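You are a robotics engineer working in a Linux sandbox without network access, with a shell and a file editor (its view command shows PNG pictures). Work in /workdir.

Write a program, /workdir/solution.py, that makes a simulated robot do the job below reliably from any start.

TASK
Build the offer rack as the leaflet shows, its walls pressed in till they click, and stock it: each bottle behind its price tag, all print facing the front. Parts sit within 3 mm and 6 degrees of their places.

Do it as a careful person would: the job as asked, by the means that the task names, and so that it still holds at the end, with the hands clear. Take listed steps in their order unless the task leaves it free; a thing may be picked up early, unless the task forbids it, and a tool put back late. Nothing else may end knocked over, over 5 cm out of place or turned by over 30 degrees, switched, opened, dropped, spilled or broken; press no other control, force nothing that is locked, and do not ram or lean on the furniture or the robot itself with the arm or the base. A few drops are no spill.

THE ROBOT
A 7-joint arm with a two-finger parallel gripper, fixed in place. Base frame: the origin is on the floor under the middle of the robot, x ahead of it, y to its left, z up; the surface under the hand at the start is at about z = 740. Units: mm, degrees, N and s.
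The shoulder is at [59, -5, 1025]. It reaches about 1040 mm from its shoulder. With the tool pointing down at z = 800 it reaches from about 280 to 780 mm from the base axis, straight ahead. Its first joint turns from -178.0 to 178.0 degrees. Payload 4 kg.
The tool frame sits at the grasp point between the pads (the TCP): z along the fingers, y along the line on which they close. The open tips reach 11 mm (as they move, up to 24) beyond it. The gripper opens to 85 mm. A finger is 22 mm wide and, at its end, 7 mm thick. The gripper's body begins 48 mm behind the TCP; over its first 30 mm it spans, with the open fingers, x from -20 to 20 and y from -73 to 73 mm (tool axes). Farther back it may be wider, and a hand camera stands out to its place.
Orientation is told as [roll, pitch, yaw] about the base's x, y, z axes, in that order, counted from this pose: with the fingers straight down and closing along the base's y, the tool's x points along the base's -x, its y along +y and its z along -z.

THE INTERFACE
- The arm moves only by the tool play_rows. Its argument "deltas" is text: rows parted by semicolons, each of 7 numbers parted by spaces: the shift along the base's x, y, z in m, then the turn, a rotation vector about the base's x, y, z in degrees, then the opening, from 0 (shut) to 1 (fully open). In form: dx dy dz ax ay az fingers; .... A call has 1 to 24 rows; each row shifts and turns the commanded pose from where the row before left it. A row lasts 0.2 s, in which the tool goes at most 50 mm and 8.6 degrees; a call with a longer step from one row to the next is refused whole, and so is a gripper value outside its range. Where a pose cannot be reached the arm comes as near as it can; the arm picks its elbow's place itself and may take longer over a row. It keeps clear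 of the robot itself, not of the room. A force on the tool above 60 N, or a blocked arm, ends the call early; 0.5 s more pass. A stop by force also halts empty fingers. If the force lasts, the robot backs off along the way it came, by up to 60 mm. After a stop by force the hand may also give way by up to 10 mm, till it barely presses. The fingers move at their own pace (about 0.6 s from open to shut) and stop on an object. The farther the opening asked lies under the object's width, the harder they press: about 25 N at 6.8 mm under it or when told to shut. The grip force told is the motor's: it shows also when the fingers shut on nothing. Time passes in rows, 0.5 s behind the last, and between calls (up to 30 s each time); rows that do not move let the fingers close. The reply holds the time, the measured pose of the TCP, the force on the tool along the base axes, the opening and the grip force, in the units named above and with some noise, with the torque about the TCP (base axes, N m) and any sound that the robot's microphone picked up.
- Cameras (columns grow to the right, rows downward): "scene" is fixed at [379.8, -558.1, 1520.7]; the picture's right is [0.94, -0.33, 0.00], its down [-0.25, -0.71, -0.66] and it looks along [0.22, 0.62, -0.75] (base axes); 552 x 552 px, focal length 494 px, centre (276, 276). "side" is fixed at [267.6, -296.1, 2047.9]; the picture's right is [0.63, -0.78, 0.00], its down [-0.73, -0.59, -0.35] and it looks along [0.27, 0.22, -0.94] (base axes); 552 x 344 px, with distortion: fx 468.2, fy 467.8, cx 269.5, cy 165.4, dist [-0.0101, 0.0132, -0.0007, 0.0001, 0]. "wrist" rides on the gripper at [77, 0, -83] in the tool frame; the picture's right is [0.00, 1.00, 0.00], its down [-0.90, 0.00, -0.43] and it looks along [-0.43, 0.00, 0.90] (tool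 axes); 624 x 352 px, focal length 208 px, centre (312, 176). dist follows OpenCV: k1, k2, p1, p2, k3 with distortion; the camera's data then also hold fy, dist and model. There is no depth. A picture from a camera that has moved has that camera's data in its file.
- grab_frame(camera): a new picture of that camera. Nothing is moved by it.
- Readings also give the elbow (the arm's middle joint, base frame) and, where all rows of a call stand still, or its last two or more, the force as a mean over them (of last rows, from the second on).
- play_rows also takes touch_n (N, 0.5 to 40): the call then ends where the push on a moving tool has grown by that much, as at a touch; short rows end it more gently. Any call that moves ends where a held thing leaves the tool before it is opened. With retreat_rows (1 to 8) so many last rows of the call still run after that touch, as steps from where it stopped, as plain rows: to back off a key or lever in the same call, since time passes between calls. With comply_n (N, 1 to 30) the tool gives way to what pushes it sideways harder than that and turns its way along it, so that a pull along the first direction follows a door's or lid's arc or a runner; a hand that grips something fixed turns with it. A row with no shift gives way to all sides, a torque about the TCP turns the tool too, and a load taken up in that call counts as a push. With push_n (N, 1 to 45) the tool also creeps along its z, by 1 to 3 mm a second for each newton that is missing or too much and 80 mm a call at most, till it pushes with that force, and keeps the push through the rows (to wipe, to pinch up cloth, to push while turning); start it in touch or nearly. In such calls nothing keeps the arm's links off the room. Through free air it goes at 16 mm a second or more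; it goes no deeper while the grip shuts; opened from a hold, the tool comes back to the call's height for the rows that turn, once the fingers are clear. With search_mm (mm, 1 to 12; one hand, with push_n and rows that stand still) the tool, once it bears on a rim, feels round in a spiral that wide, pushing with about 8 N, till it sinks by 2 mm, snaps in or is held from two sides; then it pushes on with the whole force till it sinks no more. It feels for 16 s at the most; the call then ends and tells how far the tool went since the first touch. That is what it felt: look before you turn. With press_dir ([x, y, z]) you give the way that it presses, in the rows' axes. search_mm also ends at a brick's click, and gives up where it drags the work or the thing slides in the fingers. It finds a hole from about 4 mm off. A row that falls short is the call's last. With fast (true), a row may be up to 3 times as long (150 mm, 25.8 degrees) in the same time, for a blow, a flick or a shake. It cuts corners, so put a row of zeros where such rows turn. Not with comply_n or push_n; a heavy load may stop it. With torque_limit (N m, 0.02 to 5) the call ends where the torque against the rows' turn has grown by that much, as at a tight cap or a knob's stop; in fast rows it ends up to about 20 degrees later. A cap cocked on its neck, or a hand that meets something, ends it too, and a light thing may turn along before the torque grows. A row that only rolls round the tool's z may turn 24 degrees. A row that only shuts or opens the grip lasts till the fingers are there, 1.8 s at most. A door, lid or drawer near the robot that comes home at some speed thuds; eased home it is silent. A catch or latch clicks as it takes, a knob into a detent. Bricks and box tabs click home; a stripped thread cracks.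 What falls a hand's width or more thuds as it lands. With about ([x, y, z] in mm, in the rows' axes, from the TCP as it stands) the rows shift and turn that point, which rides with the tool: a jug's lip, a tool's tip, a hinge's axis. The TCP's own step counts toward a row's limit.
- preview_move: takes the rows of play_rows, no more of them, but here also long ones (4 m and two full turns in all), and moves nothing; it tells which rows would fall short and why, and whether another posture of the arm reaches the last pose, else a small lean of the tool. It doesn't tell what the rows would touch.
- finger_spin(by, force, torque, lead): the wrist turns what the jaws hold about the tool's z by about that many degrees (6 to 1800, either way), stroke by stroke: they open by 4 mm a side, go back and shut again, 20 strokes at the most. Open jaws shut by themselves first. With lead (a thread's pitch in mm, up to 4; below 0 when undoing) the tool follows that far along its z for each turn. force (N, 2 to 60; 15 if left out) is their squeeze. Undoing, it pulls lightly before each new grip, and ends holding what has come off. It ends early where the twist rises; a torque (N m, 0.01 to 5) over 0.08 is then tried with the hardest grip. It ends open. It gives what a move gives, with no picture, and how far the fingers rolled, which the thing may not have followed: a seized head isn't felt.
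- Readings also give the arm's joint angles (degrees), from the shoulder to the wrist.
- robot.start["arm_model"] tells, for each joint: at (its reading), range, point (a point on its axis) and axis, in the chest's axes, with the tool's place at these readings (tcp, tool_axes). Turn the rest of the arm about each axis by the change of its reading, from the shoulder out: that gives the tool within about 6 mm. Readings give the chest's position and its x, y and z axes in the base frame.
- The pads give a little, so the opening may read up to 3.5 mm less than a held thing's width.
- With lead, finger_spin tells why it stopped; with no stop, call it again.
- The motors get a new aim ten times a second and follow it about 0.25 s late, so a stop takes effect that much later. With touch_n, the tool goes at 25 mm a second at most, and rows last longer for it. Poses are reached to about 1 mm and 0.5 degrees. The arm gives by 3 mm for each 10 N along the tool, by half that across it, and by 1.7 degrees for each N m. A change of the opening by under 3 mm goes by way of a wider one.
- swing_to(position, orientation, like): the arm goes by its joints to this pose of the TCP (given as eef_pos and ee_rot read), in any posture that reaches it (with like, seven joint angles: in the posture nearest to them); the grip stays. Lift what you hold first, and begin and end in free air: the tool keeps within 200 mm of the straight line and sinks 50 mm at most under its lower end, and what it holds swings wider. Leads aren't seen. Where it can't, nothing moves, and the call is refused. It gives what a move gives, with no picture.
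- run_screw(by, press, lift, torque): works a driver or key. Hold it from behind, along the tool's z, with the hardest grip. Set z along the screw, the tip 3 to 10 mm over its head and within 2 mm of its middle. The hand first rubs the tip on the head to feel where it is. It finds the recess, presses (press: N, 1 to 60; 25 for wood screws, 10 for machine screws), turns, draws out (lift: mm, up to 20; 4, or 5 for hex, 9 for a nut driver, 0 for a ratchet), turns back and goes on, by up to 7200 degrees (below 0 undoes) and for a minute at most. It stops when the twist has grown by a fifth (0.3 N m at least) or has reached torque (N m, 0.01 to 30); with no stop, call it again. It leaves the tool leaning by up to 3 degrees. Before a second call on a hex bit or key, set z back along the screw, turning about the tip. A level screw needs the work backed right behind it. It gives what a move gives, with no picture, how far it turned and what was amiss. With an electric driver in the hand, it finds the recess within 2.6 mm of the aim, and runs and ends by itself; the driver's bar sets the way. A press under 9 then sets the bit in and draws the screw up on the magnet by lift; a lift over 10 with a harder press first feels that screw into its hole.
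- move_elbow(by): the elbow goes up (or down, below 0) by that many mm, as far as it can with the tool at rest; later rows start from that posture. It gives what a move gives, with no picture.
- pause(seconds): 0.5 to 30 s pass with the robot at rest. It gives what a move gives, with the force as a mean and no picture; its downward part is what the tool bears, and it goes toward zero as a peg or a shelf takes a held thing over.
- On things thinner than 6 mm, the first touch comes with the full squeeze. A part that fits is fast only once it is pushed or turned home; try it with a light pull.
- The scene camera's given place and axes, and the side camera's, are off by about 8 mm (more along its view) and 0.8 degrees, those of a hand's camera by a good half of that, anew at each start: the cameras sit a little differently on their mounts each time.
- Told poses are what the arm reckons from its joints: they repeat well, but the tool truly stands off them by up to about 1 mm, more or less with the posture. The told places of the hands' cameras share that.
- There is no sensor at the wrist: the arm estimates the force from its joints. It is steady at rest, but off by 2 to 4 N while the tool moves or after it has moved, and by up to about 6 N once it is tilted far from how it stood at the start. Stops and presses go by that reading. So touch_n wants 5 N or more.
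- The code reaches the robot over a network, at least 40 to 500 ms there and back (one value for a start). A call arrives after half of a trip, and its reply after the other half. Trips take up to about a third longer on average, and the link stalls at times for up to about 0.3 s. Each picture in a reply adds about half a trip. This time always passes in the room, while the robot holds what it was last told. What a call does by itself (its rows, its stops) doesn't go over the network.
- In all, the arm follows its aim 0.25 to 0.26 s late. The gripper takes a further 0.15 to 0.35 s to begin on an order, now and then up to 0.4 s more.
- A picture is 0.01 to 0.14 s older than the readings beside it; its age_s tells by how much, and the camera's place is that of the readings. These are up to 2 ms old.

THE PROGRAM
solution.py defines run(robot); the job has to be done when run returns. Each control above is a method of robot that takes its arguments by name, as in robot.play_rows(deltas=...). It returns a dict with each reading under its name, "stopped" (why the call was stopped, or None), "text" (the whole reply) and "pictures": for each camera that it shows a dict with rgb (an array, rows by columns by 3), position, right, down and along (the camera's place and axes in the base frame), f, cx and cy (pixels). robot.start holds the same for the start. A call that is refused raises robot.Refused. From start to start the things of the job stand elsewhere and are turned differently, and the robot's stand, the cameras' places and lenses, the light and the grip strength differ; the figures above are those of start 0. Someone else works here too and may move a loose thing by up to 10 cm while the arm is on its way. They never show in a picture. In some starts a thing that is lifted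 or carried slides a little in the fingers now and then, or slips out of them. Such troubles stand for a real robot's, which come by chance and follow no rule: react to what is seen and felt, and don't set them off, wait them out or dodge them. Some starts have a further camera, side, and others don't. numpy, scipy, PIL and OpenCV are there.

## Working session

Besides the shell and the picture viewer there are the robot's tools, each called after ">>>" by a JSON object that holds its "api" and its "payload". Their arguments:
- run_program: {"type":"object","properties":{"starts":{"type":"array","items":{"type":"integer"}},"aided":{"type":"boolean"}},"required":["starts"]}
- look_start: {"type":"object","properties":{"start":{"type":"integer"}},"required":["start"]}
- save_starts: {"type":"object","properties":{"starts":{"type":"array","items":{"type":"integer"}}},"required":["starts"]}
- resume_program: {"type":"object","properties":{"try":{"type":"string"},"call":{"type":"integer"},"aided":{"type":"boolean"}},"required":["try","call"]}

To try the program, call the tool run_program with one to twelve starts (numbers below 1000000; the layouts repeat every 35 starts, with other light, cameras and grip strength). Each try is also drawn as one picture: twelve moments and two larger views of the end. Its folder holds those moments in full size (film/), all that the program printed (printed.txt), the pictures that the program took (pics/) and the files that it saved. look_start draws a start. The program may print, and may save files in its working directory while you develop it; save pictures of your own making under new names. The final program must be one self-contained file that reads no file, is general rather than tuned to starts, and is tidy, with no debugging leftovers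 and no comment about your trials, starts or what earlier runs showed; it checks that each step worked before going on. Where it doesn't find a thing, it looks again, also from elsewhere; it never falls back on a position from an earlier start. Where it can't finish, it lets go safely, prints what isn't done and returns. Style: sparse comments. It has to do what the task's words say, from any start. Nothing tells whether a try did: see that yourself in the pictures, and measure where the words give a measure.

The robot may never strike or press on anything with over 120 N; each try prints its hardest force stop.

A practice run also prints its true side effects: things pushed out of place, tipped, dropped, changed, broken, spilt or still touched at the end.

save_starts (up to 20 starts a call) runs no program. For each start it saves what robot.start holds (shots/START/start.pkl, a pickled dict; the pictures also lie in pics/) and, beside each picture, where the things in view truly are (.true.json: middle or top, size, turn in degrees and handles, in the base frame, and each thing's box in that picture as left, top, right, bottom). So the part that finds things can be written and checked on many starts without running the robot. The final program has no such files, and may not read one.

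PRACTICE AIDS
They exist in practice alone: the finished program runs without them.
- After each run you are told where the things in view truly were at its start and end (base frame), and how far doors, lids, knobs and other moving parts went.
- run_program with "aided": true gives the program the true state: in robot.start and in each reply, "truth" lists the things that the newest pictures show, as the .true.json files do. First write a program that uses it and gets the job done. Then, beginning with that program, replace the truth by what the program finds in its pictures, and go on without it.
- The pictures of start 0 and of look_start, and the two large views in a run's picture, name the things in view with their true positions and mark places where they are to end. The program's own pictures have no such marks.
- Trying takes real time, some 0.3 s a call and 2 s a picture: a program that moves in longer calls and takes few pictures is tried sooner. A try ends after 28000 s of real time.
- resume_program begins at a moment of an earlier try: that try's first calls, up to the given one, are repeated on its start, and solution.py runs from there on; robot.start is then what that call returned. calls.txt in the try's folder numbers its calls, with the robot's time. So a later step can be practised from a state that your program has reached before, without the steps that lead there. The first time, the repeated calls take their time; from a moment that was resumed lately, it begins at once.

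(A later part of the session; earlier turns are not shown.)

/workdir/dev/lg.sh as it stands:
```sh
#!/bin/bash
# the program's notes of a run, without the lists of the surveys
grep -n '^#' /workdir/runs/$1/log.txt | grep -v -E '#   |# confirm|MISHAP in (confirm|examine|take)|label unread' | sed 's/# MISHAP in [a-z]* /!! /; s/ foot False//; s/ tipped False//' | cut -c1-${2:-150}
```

>>> {"api": "run_program", "payload": {"starts": [167,162,163,140,141,142,143,144], "aided": true}}

```text
start 167: the program ran to its end; ended at 2605 s after 925 calls; force stops 0; side effects: rack divider on the floor; picture: runs/018_start167/film.png
truly, at the start (base frame, mm): rack plinth middle [396.0, 178.0, 751.0], turned -30.0 degrees; brown price tag middle [409.0, -61.0, 758.0], turned -66.0 degrees; small iron bottle middle [391.0, 21.0, 782.0], turned -76.0 degrees; small iron bottle middle [572.0, -56.0, 782.0], turned -122.0 degrees; purple price tag middle [314.0, -19.0, 758.0], turned 88.0 degrees; small lutein bottle middle [481.0, -67.0, 782.0], turned -139.0 degrees; small lutein bottle middle [556.0, 25.0, 782.0], turned -163.0 degrees; grey divider middle [460.0, 338.0, 768.0], turned -79.0 degrees; grey divider middle [330.0, 382.0, 768.0], turned -80.0 degrees; grey divider middle [489.0, 452.0, 768.0], turned -123.0 degrees; blue front fence middle [539.0, 164.0, 762.0], turned -90.0 degrees; red header board middle [598.0, 414.0, 834.0], turned -72.0 degrees; leaflet middle [729.0, 104.0, 873.0], turned -93.0 degrees; long post middle [519.0, -290.0, 809.0], turned -90.0 degrees; short post middle [434.0, -290.0, 784.0], turned -90.0 degrees; round offer sign middle [614.0, -290.0, 762.0], turned -90.0 degrees
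truly, at the end (base frame, mm): rack plinth middle [396.0, 179.0, 751.0], turned -30.0 degrees; brown price tag middle [409.0, -61.0, 758.0], turned -66.0 degrees; small iron bottle middle [391.0, 21.0, 782.0], turned -76.0 degrees; small iron bottle middle [572.0, -56.0, 782.0], turned -122.0 degrees; purple price tag middle [314.0, -19.0, 758.0], turned 88.0 degrees; small lutein bottle middle [481.0, -67.0, 782.0], turned -139.0 degrees; small lutein bottle middle [556.0, 25.0, 782.0], turned -163.0 degrees; grey divider middle [399.0, 185.0, 780.0], turned 150.0 degrees; grey divider middle [154.0, 944.0, 4.0], turned -54.0 degrees; grey divider middle [348.0, 214.0, 780.0], turned 150.0 degrees; blue front fence middle [372.0, 137.0, 774.0], turned -30.0 degrees; red header board middle [427.0, 233.0, 846.0], turned -30.0 degrees; leaflet middle [729.0, 104.0, 873.0], turned -93.0 degrees
the divider slipped out of the fingers
the divider is not where it was
the divider slipped out of the fingers
the divider is not where it was
the fingers missed the divider
the fingers missed the divider
the fingers missed the divider
the fingers missed the divider
the fingers missed the divider
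the fingers missed the divider
the fingers missed the divider
the fingers missed the divider
the fingers missed the divider
the fingers missed the divider
the fingers missed the divider
the fingers missed the divider
the fingers missed the divider
the fingers missed the divider
the fingers missed the divider
the fingers missed the divider
the fingers missed the divider
the fingers missed the divider
the fingers missed the divider
the fingers missed the divider
the fingers missed the divider
the fingers missed the divider
Not in place: divider, iron price tag, lutein price tag, iron bottle, iron bottle, lutein bottle, lutein bottle
offs 208.4/-36 143.8/118 203.9/-46 160.4/-46 207.0/-133 190.5/-133 walls 59.4 real 2216 cpu 235 pics 259

start 162: the program ran to its end; ended at 1059 s after 497 calls; force stops 0; side effects: none; picture: runs/018_start162/film.png
truly, at the start (base frame, mm): rack plinth middle [561.0, 197.0, 751.0], turned 177.0 degrees; brown price tag middle [411.0, -81.0, 758.0], turned -13.0 degrees; small iron bottle middle [479.0, 21.0, 782.0], turned -96.0 degrees; small iron bottle middle [607.0, -82.0, 782.0], turned -103.0 degrees; purple price tag middle [423.0, 148.0, 758.0], turned -116.0 degrees; small lutein bottle middle [522.0, -87.0, 782.0], turned -134.0 degrees; small lutein bottle middle [576.0, 8.0, 782.0], turned 38.0 degrees; grey divider middle [393.0, 281.0, 768.0], turned -114.0 degrees; grey divider middle [452.0, 402.0, 768.0], turned -99.0 degrees; grey divider middle [531.0, 519.0, 768.0], turned -100.0 degrees; blue front fence middle [602.0, 378.0, 762.0], turned 91.0 degrees; red header board middle [740.0, 390.0, 834.0], turned -95.0 degrees; long post middle [569.0, -290.0, 809.0], turned -90.0 degrees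; short post middle [484.0, -290.0, 784.0], turned -90.0 degrees; leaflet middle [835.0, 65.0, 873.0], turned -95.0 degrees; round offer sign middle [664.0, -290.0, 762.0], turned -90.0 degrees
truly, at the end (base frame, mm): rack plinth middle [560.0, 197.0, 751.0], turned 177.0 degrees; brown price tag middle [593.0, 264.0, 770.0], turned 177.0 degrees; small iron bottle middle [591.0, 214.0, 805.0], turned 179.0 degrees; small iron bottle middle [588.0, 163.0, 805.0], turned 177.0 degrees; purple price tag middle [535.0, 267.0, 770.0], turned 177.0 degrees; small lutein bottle middle [532.0, 218.0, 805.0], turned 177.0 degrees; small lutein bottle middle [529.0, 164.0, 805.0], turned 177.0 degrees; grey divider middle [501.0, 192.0, 780.0], turned -3.0 degrees; grey divider middle [560.0, 189.0, 780.0], turned -3.0 degrees; grey divider middle [619.0, 186.0, 780.0], turned 177.0 degrees; blue front fence middle [563.0, 245.0, 774.0], turned 177.0 degrees; red header board middle [557.0, 134.0, 846.0], turned 177.0 degrees
the front fence slipped out of the fingers
the divider slipped out of the fingers
the iron bottle slipped out of the fingers
The rack is built and stocked.
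offs 0.6/0 1.1/0 2.1/0 1.2/2 0.6/0 0.7/0 walls 0.7 real 1189 cpu 98 pics 113

start 163: the program ran to its end; ended at 2417 s after 1170 calls; force stops 0; side effects: none; picture: runs/018_start163/film.png
truly, at the start (base frame, mm): rack plinth middle [549.0, 171.0, 751.0], turned 87.0 degrees; brown price tag middle [293.0, -74.0, 758.0], turned -104.0 degrees; small iron bottle middle [422.0, -34.0, 782.0], turned 72.0 degrees; small iron bottle middle [536.0, -130.0, 782.0], turned -122.0 degrees; purple price tag middle [339.0, -70.0, 758.0], turned -89.0 degrees; small lutein bottle middle [416.0, -120.0, 782.0], turned -147.0 degrees; small lutein bottle middle [637.0, 24.0, 782.0], turned -113.0 degrees; grey divider middle [362.0, 283.0, 768.0], turned -108.0 degrees; grey divider middle [365.0, 365.0, 768.0], turned -82.0 degrees; grey divider middle [341.0, 421.0, 768.0], turned -98.0 degrees; blue front fence middle [500.0, 341.0, 762.0], turned -78.0 degrees; red header board middle [575.0, 351.0, 834.0], turned -107.0 degrees; short post middle [434.0, -340.0, 784.0], turned -90.0 degrees; long post middle [519.0, -340.0, 809.0], turned -90.0 degrees; brass bearing middle [344.0, -340.0, 745.0], turned 90.0 degrees; round offer sign middle [614.0, -340.0, 762.0], turned -90.0 degrees
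truly, at the end (base frame, mm): rack plinth middle [549.0, 171.0, 751.0], turned 86.0 degrees; brown price tag middle [293.0, -74.0, 758.0], turned -104.0 degrees; small iron bottle middle [499.0, 46.0, 782.0], turned 40.0 degrees; small iron bottle middle [559.0, 21.0, 782.0], turned -99.0 degrees; purple price tag middle [339.0, -70.0, 758.0], turned -89.0 degrees; small lutein bottle middle [308.0, -209.0, 764.0], turned 41.0 degrees; small lutein bottle middle [637.0, 24.0, 782.0], turned -113.0 degrees; grey divider middle [540.0, -143.0, 744.0], turned -119.0 degrees; grey divider middle [538.0, 113.0, 780.0], turned -94.0 degrees; grey divider middle [542.0, 171.0, 780.0], turned 86.0 degrees; blue front fence middle [597.0, 168.0, 774.0], turned -94.0 degrees; red header board middle [486.0, 175.0, 846.0], turned 86.0 degrees; leaflet middle [803.0, 19.0, 873.0], turned -86.0 degrees
the divider slipped out of the fingers
the fingers missed the divider
the divider did not go into its place
something is in the way of the divider
something is in the way of the divider
something is in the way of the divider
the fingers missed the divider
the lutein bottle slipped out of the fingers
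the divider has shifted
the fingers missed the divider
the fingers missed the divider
the fingers missed the divider
the fingers missed the divider
the fingers missed the divider
the fingers missed the divider
the fingers missed the divider
the fingers missed the divider
the fingers missed the divider
the fingers missed the divider
the fingers missed the divider
the fingers missed the divider
the fingers missed the divider
the fingers missed the divider
the fingers missed the divider
the fingers missed the divider
Not in place: divider, iron price tag, lutein price tag, iron bottle, iron bottle, lutein bottle, lutein bottle
offs 385.8/170 386.9/-175 101.4/-46 118.0/-46 216.7/161 188.6/161 walls 59.5 real 2325 cpu 278 pics 292

start 140: the program ran to its end; ended at 2495 s after 1057 calls; force stops 0; side effects: none; picture: runs/018_start140/film.png
truly, at the start (base frame, mm): rack plinth middle [504.0, 32.0, 751.0], turned -100.0 degrees; brown price tag middle [475.0, -294.0, 758.0], turned -92.0 degrees; small iron bottle middle [536.0, -152.0, 782.0], turned -85.0 degrees; small iron bottle middle [732.0, -123.0, 782.0], turned -99.0 degrees; purple price tag middle [445.0, -139.0, 758.0], turned -102.0 degrees; small lutein bottle middle [607.0, -264.0, 782.0], turned -117.0 degrees; small lutein bottle middle [623.0, -190.0, 782.0], turned 179.0 degrees; grey divider middle [508.0, 182.0, 768.0], turned -88.0 degrees; grey divider middle [523.0, 255.0, 768.0], turned -67.0 degrees; grey divider middle [601.0, 365.0, 768.0], turned -91.0 degrees; blue front fence middle [654.0, 200.0, 762.0], turned -99.0 degrees; red header board middle [762.0, 233.0, 834.0], turned -75.0 degrees; short post middle [534.0, -440.0, 784.0], turned -90.0 degrees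; brass bearing middle [444.0, -440.0, 745.0], turned 90.0 degrees; long post middle [619.0, -440.0, 809.0], turned -90.0 degrees
truly, at the end (base frame, mm): rack plinth middle [500.0, 32.0, 751.0], turned -98.0 degrees; brown price tag middle [475.0, -294.0, 758.0], turned -92.0 degrees; small iron bottle middle [536.0, -152.0, 782.0], turned -85.0 degrees; small iron bottle middle [757.0, -40.0, 782.0], turned -110.0 degrees; purple price tag middle [445.0, -139.0, 758.0], turned -102.0 degrees; small lutein bottle middle [607.0, -264.0, 782.0], turned -117.0 degrees; small lutein bottle middle [623.0, -190.0, 782.0], turned 179.0 degrees; grey divider middle [516.0, 89.0, 780.0], turned 82.0 degrees; grey divider middle [508.0, 31.0, 780.0], turned 82.0 degrees; grey divider middle [637.0, 112.0, 744.0], turned 29.0 degrees; blue front fence middle [453.0, 39.0, 774.0], turned -98.0 degrees; red header board middle [563.0, 23.0, 846.0], turned -98.0 degrees
the divider did not go into its place
the divider slipped out of the fingers
the divider slipped out of the fingers
the iron bottle is not where it was
the fingers met something above the divider
the fingers met something above the divider
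the fingers met something above the divider
the fingers met something above the divider
the fingers met something above the divider
the divider has shifted
the fingers missed the divider
the fingers missed the divider
the fingers missed the divider
the fingers missed the divider
the fingers missed the divider
the fingers missed the divider
the fingers missed the divider
the fingers missed the divider
the divider has shifted
the fingers missed the divider
the fingers missed the divider
the fingers missed the divider
the fingers missed the divider
the fingers missed the divider
Not in place: divider, iron price tag, lutein price tag, iron bottle, iron bottle, lutein bottle, lutein bottle
offs 367.2/6 152.9/-4 209.6/13 223.1/13 210.9/-83 245.3/-83 walls 59.1 real 2273 cpu 226 pics 290

start 141: the program ran to its end; ended at 2105 s after 787 calls; force stops 0; side effects: none; picture: runs/018_start141/film.png
truly, at the start (base frame, mm): rack plinth middle [631.0, 331.0, 751.0], turned -3.0 degrees; brown price tag middle [345.0, 112.0, 758.0], turned -106.0 degrees; small iron bottle middle [504.0, 220.0, 782.0], turned -89.0 degrees; small iron bottle middle [589.0, 16.0, 782.0], turned 135.0 degrees; purple price tag middle [372.0, 207.0, 758.0], turned -77.0 degrees; small lutein bottle middle [450.0, 38.0, 782.0], turned 123.0 degrees; small lutein bottle middle [632.0, 193.0, 782.0], turned -88.0 degrees; grey divider middle [427.0, 379.0, 768.0], turned -102.0 degrees; grey divider middle [472.0, 478.0, 768.0], turned -61.0 degrees; grey divider middle [380.0, 554.0, 768.0], turned -117.0 degrees; blue front fence middle [562.0, 616.0, 762.0], turned 37.0 degrees; red header board middle [661.0, 534.0, 834.0], turned -76.0 degrees
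truly, at the end (base frame, mm): rack plinth middle [630.0, 330.0, 751.0], turned -4.0 degrees; brown price tag middle [596.0, 263.0, 770.0], turned -4.0 degrees; small iron bottle middle [603.0, 367.0, 805.0], turned -3.0 degrees; small iron bottle middle [600.0, 312.0, 805.0], turned -5.0 degrees; purple price tag middle [654.0, 259.0, 770.0], turned -4.0 degrees; small lutein bottle middle [662.0, 363.0, 805.0], turned -3.0 degrees; small lutein bottle middle [658.0, 308.0, 805.0], turned -3.0 degrees; grey divider middle [689.0, 333.0, 780.0], turned 176.0 degrees; grey divider middle [630.0, 337.0, 780.0], turned -4.0 degrees; grey divider middle [571.0, 341.0, 780.0], turned 176.0 degrees; blue front fence middle [626.0, 282.0, 774.0], turned 176.0 degrees; red header board middle [634.0, 393.0, 846.0], turned -4.0 degrees; short post middle [484.0, -190.0, 784.0], turned -90.0 degrees; long post middle [569.0, -190.0, 809.0], turned -90.0 degrees
the front fence slipped out of the fingers
the divider slipped out of the fingers
the divider slipped out of the fingers
the divider slipped out of the fingers
the iron bottle is not where it was
the divider slipped out of the fingers
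the divider slipped out of the fingers
the iron bottle slipped out of the fingers
the iron bottle slipped out of the fingers
The rack is built and stocked.
offs 0.3/0 0.6/0 0.7/1 1.1/-1 0.8/1 0.7/1 walls 0.9 real 1975 cpu 167 pics 183

start 142: the program ran to its end; ended at 2271 s after 850 calls; force stops 0; side effects: rack divider on the floor; picture: runs/018_start142/film.png
truly, at the start (base frame, mm): rack plinth middle [537.0, 332.0, 751.0], turned 78.0 degrees; brown price tag middle [382.0, 154.0, 758.0], turned -85.0 degrees; small iron bottle middle [519.0, 184.0, 782.0], turned -10.0 degrees; small iron bottle middle [634.0, 58.0, 782.0], turned -96.0 degrees; purple price tag middle [455.0, 170.0, 758.0], turned -61.0 degrees; small lutein bottle middle [505.0, 89.0, 782.0], turned 47.0 degrees; small lutein bottle middle [627.0, 178.0, 782.0], turned -88.0 degrees; grey divider middle [481.0, 509.0, 768.0], turned -80.0 degrees; grey divider middle [507.0, 553.0, 768.0], turned -96.0 degrees; grey divider middle [477.0, 605.0, 768.0], turned -83.0 degrees; blue front fence middle [467.0, 661.0, 762.0], turned 15.0 degrees; red header board middle [660.0, 543.0, 834.0], turned -63.0 degrees; short post middle [534.0, -140.0, 784.0], turned -90.0 degrees; long post middle [619.0, -140.0, 809.0], turned -90.0 degrees; brass bearing middle [444.0, -140.0, 745.0], turned 90.0 degrees; round offer sign middle [714.0, -140.0, 762.0], turned -90.0 degrees
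truly, at the end (base frame, mm): rack plinth middle [537.0, 332.0, 751.0], turned 78.0 degrees; brown price tag middle [382.0, 154.0, 758.0], turned -85.0 degrees; small iron bottle middle [519.0, 184.0, 782.0], turned -10.0 degrees; small iron bottle middle [634.0, 58.0, 782.0], turned -96.0 degrees; purple price tag middle [455.0, 170.0, 758.0], turned -61.0 degrees; small lutein bottle middle [505.0, 89.0, 782.0], turned 47.0 degrees; small lutein bottle middle [572.0, 150.0, 782.0], turned -90.0 degrees; grey divider middle [73.0, 300.0, 4.0], turned 118.0 degrees; grey divider middle [529.0, 333.0, 780.0], turned 78.0 degrees; grey divider middle [517.0, 275.0, 780.0], turned 78.0 degrees; blue front fence middle [584.0, 322.0, 774.0], turned 78.0 degrees; red header board middle [475.0, 345.0, 846.0], turned 78.0 degrees; short post middle [534.0, -140.0, 784.0], turned -90.0 degrees; brass bearing middle [444.0, -140.0, 745.0], turned 90.0 degrees; long post middle [619.0, -140.0, 809.0], turned -90.0 degrees
the front fence slipped out of the fingers
the divider has shifted
the divider has shifted
the divider has shifted
the fingers missed the divider
the divider slipped out of the fingers
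the divider is not where it was
the divider is not where it was
the divider is not where it was
the divider is not where it was
the divider is not where it was
the divider is not where it was
the divider cannot be reached
the divider is not where it was
the divider is not where it was
the divider is not where it was
the divider is not where it was
the divider is not where it was
the divider is not where it was
the divider cannot be reached
the divider cannot be reached
the divider is not where it was
the divider is not where it was
the divider is not where it was
the divider is not where it was
the divider is not where it was
the divider is not where it was
the divider cannot be reached
Not in place: divider, iron price tag, lutein price tag, iron bottle, iron bottle, lutein bottle, lutein bottle
offs 255.3/-163 235.7/-139 130.2/-88 121.3/-88 228.0/-168 208.3/-168 walls 59.7 real 2185 cpu 351 pics 282

start 143: the program ran to its end; ended at 1332 s after 601 calls; force stops 0; side effects: none; picture: runs/018_start143/film.png
truly, at the start (base frame, mm): rack plinth middle [567.0, 252.0, 751.0], turned 6.0 degrees; brown price tag middle [436.0, -60.0, 758.0], turned -92.0 degrees; small iron bottle middle [509.0, 106.0, 782.0], turned -43.0 degrees; small iron bottle middle [750.0, 2.0, 782.0], turned -107.0 degrees; purple price tag middle [412.0, 179.0, 758.0], turned -69.0 degrees; small lutein bottle middle [638.0, -64.0, 782.0], turned -150.0 degrees; small lutein bottle middle [544.0, 18.0, 782.0], turned -71.0 degrees; grey divider middle [526.0, 385.0, 768.0], turned -72.0 degrees; grey divider middle [516.0, 449.0, 768.0], turned -107.0 degrees; grey divider middle [509.0, 540.0, 768.0], turned -57.0 degrees; blue front fence middle [634.0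, 492.0, 762.0], turned -53.0 degrees; red header board middle [734.0, 361.0, 834.0], turned -87.0 degrees; short post middle [534.0, -240.0, 784.0], turned -90.0 degrees; brass bearing middle [444.0, -240.0, 745.0], turned 90.0 degrees; long post middle [619.0, -240.0, 809.0], turned -90.0 degrees; orange turntable middle [479.0, -375.0, 759.0], turned -90.0 degrees
truly, at the end (base frame, mm): rack plinth middle [527.0, 257.0, 751.0], turned 6.0 degrees; brown price tag middle [504.0, 186.0, 770.0], turned 6.0 degrees; small iron bottle middle [499.0, 235.0, 805.0], turned 7.0 degrees; small iron bottle middle [494.0, 288.0, 805.0], turned 7.0 degrees; purple price tag middle [564.0, 192.0, 770.0], turned 6.0 degrees; small lutein bottle middle [553.0, 295.0, 805.0], turned 5.0 degrees; small lutein bottle middle [558.0, 242.0, 805.0], turned 6.0 degrees; grey divider middle [585.0, 271.0, 780.0], turned -174.0 degrees; grey divider middle [526.0, 265.0, 780.0], turned 6.0 degrees; grey divider middle [468.0, 258.0, 780.0], turned 6.0 degrees; blue front fence middle [532.0, 209.0, 774.0], turned 6.0 degrees; red header board middle [521.0, 320.0, 846.0], turned 6.0 degrees
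the header board did not go into its place
the iron price tag slipped out of the fingers
the iron price tag slipped out of the fingers
the lutein bottle is not where it was
The rack is built and stocked.
offs 1.3/0 0.9/0 0.6/1 1.0/1 0.8/-1 1.5/0 walls 0.7 real 1446 cpu 138 pics 129

start 144: the program ran to its end; ended at 1555 s after 656 calls; force stops 0; side effects: none; picture: runs/018_start144/film.png
truly, at the start (base frame, mm): rack plinth middle [577.0, 318.0, 751.0], turned 110.0 degrees; brown price tag middle [419.0, 17.0, 758.0], turned -85.0 degrees; small iron bottle middle [461.0, 163.0, 782.0], turned -95.0 degrees; small iron bottle middle [688.0, 158.0, 782.0], turned -113.0 degrees; purple price tag middle [395.0, 234.0, 758.0], turned -140.0 degrees; small lutein bottle middle [475.0, 87.0, 782.0], turned 16.0 degrees; small lutein bottle middle [583.0, 106.0, 782.0], turned -129.0 degrees; grey divider middle [398.0, 451.0, 768.0], turned -111.0 degrees; grey divider middle [399.0, 557.0, 768.0], turned -87.0 degrees; grey divider middle [436.0, 626.0, 768.0], turned -67.0 degrees; blue front fence middle [576.0, 466.0, 762.0], turned -16.0 degrees; red header board middle [540.0, 590.0, 834.0], turned -67.0 degrees
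truly, at the end (base frame, mm): rack plinth middle [576.0, 315.0, 751.0], turned 110.0 degrees; brown price tag middle [651.0, 311.0, 770.0], turned 110.0 degrees; small iron bottle middle [605.0, 294.0, 805.0], turned 110.0 degrees; small iron bottle middle [554.0, 276.0, 805.0], turned 110.0 degrees; purple price tag middle [631.0, 367.0, 770.0], turned 110.0 degrees; small lutein bottle middle [534.0, 332.0, 805.0], turned 110.0 degrees; small lutein bottle middle [585.0, 350.0, 805.0], turned 110.0 degrees; grey divider middle [569.0, 313.0, 780.0], turned 110.0 degrees; grey divider middle [549.0, 368.0, 780.0], turned 110.0 degrees; grey divider middle [589.0, 257.0, 780.0], turned 110.0 degrees; blue front fence middle [621.0, 332.0, 774.0], turned -70.0 degrees; red header board middle [517.0, 294.0, 846.0], turned 110.0 degrees; short post middle [484.0, -140.0, 784.0], turned -90.0 degrees; long post middle [569.0, -140.0, 809.0], turned -90.0 degrees; brass bearing middle [394.0, -140.0, 745.0], turned 90.0 degrees
the header board slipped out of the fingers
the divider slipped out of the fingers
the divider slipped out of the fingers
the divider slipped out of the fingers
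the lutein price tag slipped out of the fingers
The rack is built and stocked.
offs 0.1/0 0.6/0 0.8/0 0.8/0 1.3/0 1.1/0 walls 1.0 real 1639 cpu 144 pics 142
```

```bash
cd /workdir; for r in 167 142; do echo == $r; dev/lg.sh 018_start$r 170 | head -48; done
```

```text
== 167
14:# found 6 missing [] 
37:# found 10 missing [] 
57:# examined 2 header board at [598, 415, 834] e[0.1, 1.2, -0.0] yaw 0.7 tilt 0/0
68:# took header board lean 8 cost 0.0 gap 22
90:# examined 2 front fence at [539, 165, 762] e[0.3, 1.3, 0.0] yaw -0.6 tilt 0/0
102:# took front fence lean 8 cost 0.1 gap 22
121:# examined 2 divider at [460, 340, 768] e[-0.1, 2.1, -0.0] yaw -0.8 tilt 0/0
133:# took divider lean 8 cost 0.0 gap 22
155:# examined 2 divider at [329, 383, 768] e[-1.0, 1.4, -0.0] yaw 0.3 tilt 0/0
166:# took divider lean 8 cost 0.0 gap 22
169:# DROP divider play_rows row 19 of 25 hold lean 8 from [329.0, 327.0, 839.0]
171:!! the divider slipped out of the fingers
187:# found 6 missing [] 
206:!! the divider is not where it was
222:# found 7 missing [] 
239:# examined 2 divider at [489, 454, 768] e[0.1, 1.7, 0.0] yaw -0.9 tilt 0/0
249:# took divider lean 8 cost 0.0 gap 22
255:!! the divider slipped out of the fingers
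273:# found 6 missing [] 
292:!! the divider is not where it was
309:# found 7 missing [] 
329:# examined 2 divider at [326, 235, 768] e[0.4, 1.4, -0.0] yaw 0.8 tilt 0/0
341:# took divider lean 8 cost 3.6 gap 22
362:# examined 2 divider at [490, -559, 768] e[91.2, -744.0, -12.0] yaw -67.7 tilt 0/0
378:!! the fingers missed the divider
395:# found 6 missing [] 
412:# examined 2 divider at [496, -558, 768] e[96.7, -742.8, -12.0] yaw -75.9 tilt 0/0
426:!! the fingers missed the divider
443:# found 6 missing [] 
460:# examined 2 divider at [496, -559, 768] e[97.4, -743.8, -12.0] yaw -76.3 tilt 0/0
474:!! the fingers missed the divider
491:# found 6 missing [] 
508:# examined 2 divider at [492, -557, 768] e[92.6, -742.0, -12.0] yaw -72.3 tilt 0/0
524:!! the fingers missed the divider
541:# found 6 missing [] 
559:# examined 2 divider at [496, -558, 768] e[96.9, -742.9, -12.0] yaw -75.1 tilt 0/0
573:!! the fingers missed the divider
590:# found 6 missing [] 
607:# examined 2 divider at [498, -558, 768] e[99.3, -743.0, -12.0] yaw -79.1 tilt 0/0
621:!! the fingers missed the divider
638:# found 6 missing [] 
657:# examined 2 divider at [494, -558, 768] e[95.4, -742.7, -12.0] yaw -76.9 tilt 0/0
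673:!! the fingers missed the divider
690:# found 6 missing [] 
706:# examined 2 divider at [495, -558, 768] e[95.7, -742.7, -12.0] yaw -75.6 tilt 0/0
722:!! the fingers missed the divider
739:# found 6 missing [] 
756:# examined 2 divider at [495, -558, 768] e[95.5, -743.3, -12.0] yaw -77.0 tilt 0/0
== 142
14:# found 6 missing [] 
37:# found 10 missing [] 
57:# examined 2 header board at [660, 544, 834] e[0.1, 0.8, -0.0] yaw 0.6 tilt 0/0
68:# took header board lean 0 cost 4.9 gap 38 tipped True
91:# examined 2 front fence at [467, 661, 762] e[-0.2, 0.1, 0.0] yaw -0.1 tilt 0/0
103:# took front fence lean 24 cost 1.5 gap 22
105:# DROP front fence play_rows row 15 of 24 hold lean 24 from [466.0, 661.0, 782.0]
107:!! the front fence slipped out of the fingers
123:# found 6 missing [] 
143:# examined 2 front fence at [561, 620, 762] e[0.1, 0.2, 0.0] yaw 0.2 tilt 0/0
153:# took front fence lean 24 cost 0.7 gap 22
175:# examined 2 divider at [513, 529, 759] e[6.8, 4.5, 7.6] yaw -4.7 tilt 92/79 askew
185:# examined 2 lutein bottle at [504, 89, 782] e[-0.8, -0.1, 0.5] yaw -1.4 tilt 0/0
194:!! the divider has shifted
211:# found 6 missing [] 
232:# examined 2 divider at [509, 524, 745] e[3.2, -0.3, -6.4] yaw 3.4 tilt 95/79
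242:# examined 2 lutein bottle at [504, 89, 782] e[-0.9, -0.3, 0.5] yaw -1.2 tilt 0/0
250:!! the divider has shifted
267:# found 6 missing [] 
288:# examined 2 divider at [508, 524, 745] e[1.8, -0.4, -6.4] yaw 3.1 tilt 95/79
298:# examined 2 lutein bottle at [504, 89, 782] e[-1.2, -0.0, 0.5] yaw -1.0 tilt 0/0
307:!! the divider has shifted
324:# found 6 missing [] 
345:# examined 2 divider at [514, 523, 745] e[8.3, -0.7, -6.4] yaw -8.4 tilt 95/79
354:# examined 2 lutein bottle at [504, 89, 782] e[-0.8, -0.1, 0.5] yaw -1.4 tilt 0/0
370:!! the fingers missed the divider
387:# found 6 missing [] 
407:# examined 2 divider at [503, 521, 751] e[0.3, 4.3, -0.4] yaw 4.9 tilt 73/81 askew
417:# examined 2 divider at [468, 474, 745] e[-3.6, 2.4, 0.6] yaw -8.6 tilt 95/95
426:# dragged divider [-107.0, -55.0, 0.0] cost 0 lean 0
437:# examined 2 divider at [374, 424, 745] e[0.0, 0.6, 0.6] yaw 0.2 tilt 95/95
445:# examined 2 lutein bottle at [504, 89, 782] e[-0.9, -0.2, 0.5] yaw 0.5 tilt 0/0
457:# took divider lean 90 cost 0.0 gap 24 foot True
460:# DROP divider play_rows row 18 of 24 hold lean 90 from [243.0, 248.0, 791.0]
462:!! the divider slipped out of the fingers
479:# found 6 missing [] 
500:# examined 2 divider at [502, 521, 745] e[0.0, -0.0, 0.6] yaw 0.1 tilt 95/95
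510:# examined 2 lutein bottle at [504, 89, 782] e[-0.9, -0.0, 0.5] yaw -1.3 tilt 0/0
522:# took divider lean 90 cost 0.0 gap 24 foot True
540:# examined 2 divider at [503, 89, 853] e[-0.8, 0.1, 0.0] yaw 0.8 tilt 0/0
550:# took divider lean 16 cost 0.0 gap 22
570:# examined 2 divider at [475, 605, 768] e[0.2, 0.5, -0.0] yaw 0.5 tilt 0/0
580:# took divider lean 8 cost 0.0 gap 22
604:!! the divider is not where it was
620:# found 7 missing [] 
640:!! the divider is not where it was
656:# found 8 missing [] 
674:!! the divider is not where it was
```

```bash
cd /workdir && for r in 163 140; do echo == $r; dev/lg.sh 018_start$r 170 | head -75; done
```

```text
== 163
13:# found 6 missing [] 
36:# found 10 missing [] 
57:# examined 2 header board at [575, 352, 834] e[0.1, 0.8, -0.0] yaw 0.1 tilt 0/0
68:# took header board lean 0 cost 0.0 gap 22
90:# examined 2 front fence at [500, 342, 762] e[0.3, 0.6, 0.0] yaw 0.1 tilt 0/0
102:# took front fence lean 0 cost 0.0 gap 22
123:# examined 2 divider at [362, 284, 768] e[0.2, 1.2, 0.0] yaw 0.4 tilt 0/0
135:# took divider lean 16 cost 0.2 gap 22
138:# DROP divider play_rows row 11 of 24 hold lean 16 from [384.0, 271.0, 792.0]
140:!! the divider slipped out of the fingers
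157:# found 6 missing [] 
178:# examined 2 divider at [521, 307, 745] e[0.6, 0.7, 0.6] yaw 0.2 tilt 95/95
187:# examined 2 lutein bottle at [416, -120, 782] e[0.4, 0.4, 0.5] yaw 0.6 tilt 0/0
202:!! the fingers missed the divider
218:# found 6 missing [] 
239:# examined 2 divider at [504, 396, 745] e[0.8, 0.6, 0.6] yaw 0.5 tilt 95/95
248:# examined 2 lutein bottle at [416, -120, 782] e[0.3, 0.1, 0.5] yaw 0.7 tilt 0/0
260:# took divider lean 90 cost 0.0 gap 24 foot True
278:# examined 2 divider at [416, -120, 853] e[-0.8, -0.5, 0.0] yaw 0.7 tilt 0/0
288:# took divider lean 16 cost 0.0 gap 22
289:# DROP divider play_rows row 0 of 6 hold lean 16 from [417.0, -119.0, 825.0]
346:!! the divider did not go into its place
375:# found 6 missing [] 
395:# examined 2 divider at [342, 423, 768] e[0.6, 2.0, -0.0] yaw 0.7 tilt 0/0
407:# took divider lean 16 cost 0.2 gap 22
430:# examined 2 divider at [365, 366, 768] e[0.4, 1.2, -0.0] yaw -0.8 tilt 0/0
442:# took divider lean 8 cost 0.0 gap 22
462:# examined 2 divider at [533, -212, 773] e[1.0, 1.5, 4.9] yaw -0.0 tilt 2/180 askew
478:!! the fingers missed the divider
495:# found 6 missing [] 
513:# examined 2 divider at [517, -233, 750] e[2.8, -0.3, 6.1] yaw -0.2 tilt 88/95 askew
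522:# dragged divider [0.0, 40.0, 0.0] cost 4 lean 0
533:# examined 2 divider at [515, -197, 744] e[-0.9, -1.0, 0.4] yaw -0.4 tilt 82/95 askew
539:# examined 2 iron bottle at [536, -130, 782] e[0.5, 0.4, 0.5] yaw -1.5 tilt 0/0
549:# took iron bottle lean 10 cost 0.3 gap 60
565:# examined 2 divider at [515, -197, 744] e[-0.9, -0.7, -0.2] yaw -0.4 tilt 82/95 askew
572:# examined 2 lutein bottle at [417, -119, 782] e[0.7, 0.5, 0.5] yaw 0.4 tilt 0/0
582:# took lutein bottle lean 10 cost 0.3 gap 60
583:# DROP lutein bottle play_rows row 2 of 8 hold lean 10 from [417.0, -119.0, 740.0]
585:!! the lutein bottle slipped out of the fingers
601:# found 6 missing [] 
620:# examined 2 divider at [515, -197, 745] e[-1.2, -0.9, 0.6] yaw -0.4 tilt 81/95 askew
629:# examined 2 lutein bottle at [370, -159, 764] e[0.4, 0.6, -0.5] yaw 179.3 tilt 90/90
636:# dragged lutein bottle [-61.0, -52.0, 0.0] cost 4 lean 0
647:# examined 2 divider at [515, -197, 744] e[-0.9, -0.7, -0.4] yaw -0.5 tilt 82/95 askew
654:# examined 2 iron bottle at [423, -34, 782] e[0.8, 0.2, 0.5] yaw 0.0 tilt 0/0
664:# took iron bottle lean 10 cost 0.3 gap 60
680:# examined 2 divider at [515, -197, 744] e[-0.9, -0.9, -0.3] yaw -0.5 tilt 82/95 askew
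689:# dragged divider [26.0, 30.0, 0.0] cost 40 lean 0
698:# examined 2 divider at [543, -167, 744] e[-0.4, -1.4, -0.4] yaw -0.7 tilt 82/95 askew
707:# dragged divider [1.0, 40.0, 0.0] cost 40 lean 0
716:# examined 2 divider at [541, -125, 753] e[-4.2, 4.0, 8.9] yaw 1.0 tilt 97/95 askew
723:# examined 2 iron bottle at [499, 47, 782] e[-0.1, 1.4, 0.5] yaw -1.0 tilt 0/0
731:!! the divider has shifted
747:# found 6 missing [] 
766:# examined 2 divider at [545, -129, 745] e[-0.4, 0.4, 0.6] yaw 0.1 tilt 95/95
772:# examined 2 iron bottle at [499, 47, 782] e[0.5, 1.0, 0.5] yaw 0.4 tilt 0/0
788:!! the fingers missed the divider
806:# found 6 missing [] 
825:# examined 2 divider at [544, -129, 745] e[0.5, 0.8, 0.6] yaw -0.3 tilt 95/95
831:# examined 2 iron bottle at [499, 47, 782] e[0.4, 1.2, 0.5] yaw 0.2 tilt 0/0
847:!! the fingers missed the divider
863:# found 6 missing [] 
882:# examined 2 divider at [544, -129, 745] e[0.3, 0.7, 0.6] yaw 0.3 tilt 95/95
889:# examined 2 iron bottle at [499, 47, 782] e[0.2, 1.3, 0.5] yaw 0.4 tilt 0/0
904:!! the fingers missed the divider
921:# found 6 missing [] 
940:# examined 2 divider at [545, -131, 745] e[-0.4, 0.4, 0.6] yaw -0.3 tilt 95/95
947:# examined 2 iron bottle at [499, 47, 782] e[0.1, 1.4, 0.5] yaw 0.3 tilt 0/0
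962:!! the fingers missed the divider
978:# found 6 missing [] 
997:# examined 2 divider at [545, -131, 745] e[-0.3, 0.2, 0.6] yaw 0.3 tilt 95/95
1004:# examined 2 iron bottle at [499, 47, 782] e[0.1, 1.3, 0.5] yaw 0.0 tilt 0/0
1019:!! the fingers missed the divider
1035:# found 6 missing [] 
== 140
13:# found 6 missing [] 
35:# found 10 missing [] 
54:# examined 2 header board at [762, 233, 834] e[-0.5, -0.3, -0.0] yaw 0.2 tilt 0/0
66:# took header board lean 8 cost 3.4 gap 25 tipped True
87:# examined 2 front fence at [654, 199, 762] e[-0.0, -0.8, 0.0] yaw -0.1 tilt 0/0
99:# took front fence lean 0 cost 0.0 gap 22
119:# examined 2 divider at [523, 254, 768] e[-0.5, -0.5, -0.0] yaw -0.5 tilt 0/0
130:# took divider lean 8 cost 0.0 gap 22
152:# examined 2 divider at [507, 182, 768] e[-0.8, 0.1, -0.0] yaw 0.4 tilt 0/0
163:# took divider lean 8 cost 0.0 gap 22
181:!! the divider did not go into its place
204:# found 6 missing [] 
220:# examined 2 divider at [532, 177, 768] e[-0.4, -0.2, -0.0] yaw -0.0 tilt 0/0
230:# took divider lean 8 cost 0.0 gap 22
232:# DROP divider play_rows row 21 of 27 hold lean 8 from [531.0, 177.0, 783.0]
234:!! the divider slipped out of the fingers
250:# found 6 missing [] 
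269:# examined 2 divider at [444, 170, 745] e[-1.0, -0.4, 0.6] yaw 0.4 tilt 95/95
277:# examined 2 iron bottle at [732, -123, 782] e[-0.3, 0.0, 0.5] yaw -1.3 tilt 0/0
289:# took divider lean 90 cost 0.1 gap 24 foot True
305:# examined 2 divider at [732, -125, 853] e[-0.3, -0.0, 0.0] yaw -0.1 tilt 0/0
316:# took divider lean 8 cost 0.1 gap 22
339:# examined 2 divider at [600, 365, 768] e[-0.7, -0.3, -0.0] yaw -0.6 tilt 0/0
349:# took divider lean 8 cost 0.0 gap 22
353:!! the divider slipped out of the fingers
368:# found 6 missing [] 
386:# examined 2 divider at [608, 106, 745] e[-1.2, -0.1, -13.4] yaw -0.7 tilt 95/62
395:!! the iron bottle is not where it was
410:# found 7 missing [] 
429:# examined 2 divider at [608, 106, 745] e[-1.2, 0.0, -13.4] yaw -0.3 tilt 95/62
438:# examined 2 iron bottle at [756, -40, 782] e[-0.6, -0.3, 0.5] yaw 1.0 tilt 0/0
451:!! the fingers met something above the divider
467:# found 6 missing [] 
485:# examined 2 divider at [612, 106, 745] e[-0.3, -0.3, -12.4] yaw -1.3 tilt 95/65
494:# examined 2 iron bottle at [757, -40, 782] e[-0.5, -0.3, 0.5] yaw 1.1 tilt 0/0
507:!! the fingers met something above the divider
523:# found 6 missing [] 
541:# examined 2 divider at [614, 106, 745] e[-1.3, -0.2, -11.4] yaw 0.3 tilt 95/67
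550:# examined 2 iron bottle at [756, -40, 782] e[-0.5, -0.3, 0.5] yaw 1.1 tilt 0/0
563:!! the fingers met something above the divider
579:# found 6 missing [] 
595:# examined 2 divider at [617, 106, 745] e[-0.5, 0.7, -11.4] yaw -0.8 tilt 95/68
604:# examined 2 iron bottle at [756, -40, 782] e[-0.7, -0.2, 0.5] yaw 1.0 tilt 0/0
617:!! the fingers met something above the divider
633:# found 6 missing [] 
649:# examined 2 divider at [618, 105, 745] e[-0.9, -0.0, -10.4] yaw 0.1 tilt 95/69
658:# examined 2 iron bottle at [756, -40, 782] e[-0.6, -0.3, 0.5] yaw 1.2 tilt 0/0
671:!! the fingers met something above the divider
687:# found 6 missing [] 
703:# examined 2 divider at [620, 105, 745] e[-0.4, 0.2, -10.4] yaw -0.1 tilt 95/70
711:# examined 2 iron bottle at [757, -40, 782] e[-0.5, 0.1, 0.5] yaw -0.9 tilt 0/0
720:!! the divider has shifted
736:# found 6 missing [] 
753:# examined 2 divider at [623, 111, 763] e[3.1, 6.2, 8.0] yaw 0.8 tilt 107/70 askew
759:# examined 2 iron bottle at [756, -40, 782] e[-0.8, -0.3, 0.5] yaw -0.8 tilt 0/0
774:!! the fingers missed the divider
790:# found 6 missing [] 
808:# examined 2 divider at [624, 106, 745] e[0.7, 0.1, 0.6] yaw -1.8 tilt 95/95
815:# examined 2 iron bottle at [757, -40, 782] e[-0.4, -0.2, 0.5] yaw 0.8 tilt 0/0
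831:!! the fingers missed the divider
847:# found 6 missing [] 
866:# examined 2 divider at [635, 112, 745] e[0.5, 0.7, 0.6] yaw -2.6 tilt 95/95
873:# examined 2 iron bottle at [757, -40, 782] e[-0.5, -0.2, 0.5] yaw 0.8 tilt 0/0
889:!! the fingers missed the divider
905:# found 6 missing [] 
922:# examined 2 divider at [636, 112, 745] e[0.8, 0.3, 0.6] yaw -2.7 tilt 95/95
930:# examined 2 iron bottle at [757, -40, 782] e[-0.3, 0.1, 0.5] yaw -0.4 tilt 0/0
947:!! the fingers missed the divider
964:# found 6 missing [] 
981:# examined 2 divider at [635, 111, 745] e[1.0, 0.3, 0.6] yaw -2.5 tilt 95/95
987:# examined 2 iron bottle at [757, -40, 782] e[-0.4, -0.1, 0.5] yaw 1.1 tilt 0/0
1004:!! the fingers missed the divider
1020:# found 6 missing [] 
1037:# examined 2 divider at [635, 111, 745] e[1.1, 0.4, 0.6] yaw -1.3 tilt 95/95
1045:# examined 2 iron bottle at [757, -40, 782] e[-0.2, -0.1, 0.5] yaw -0.7 tilt 0/0
```

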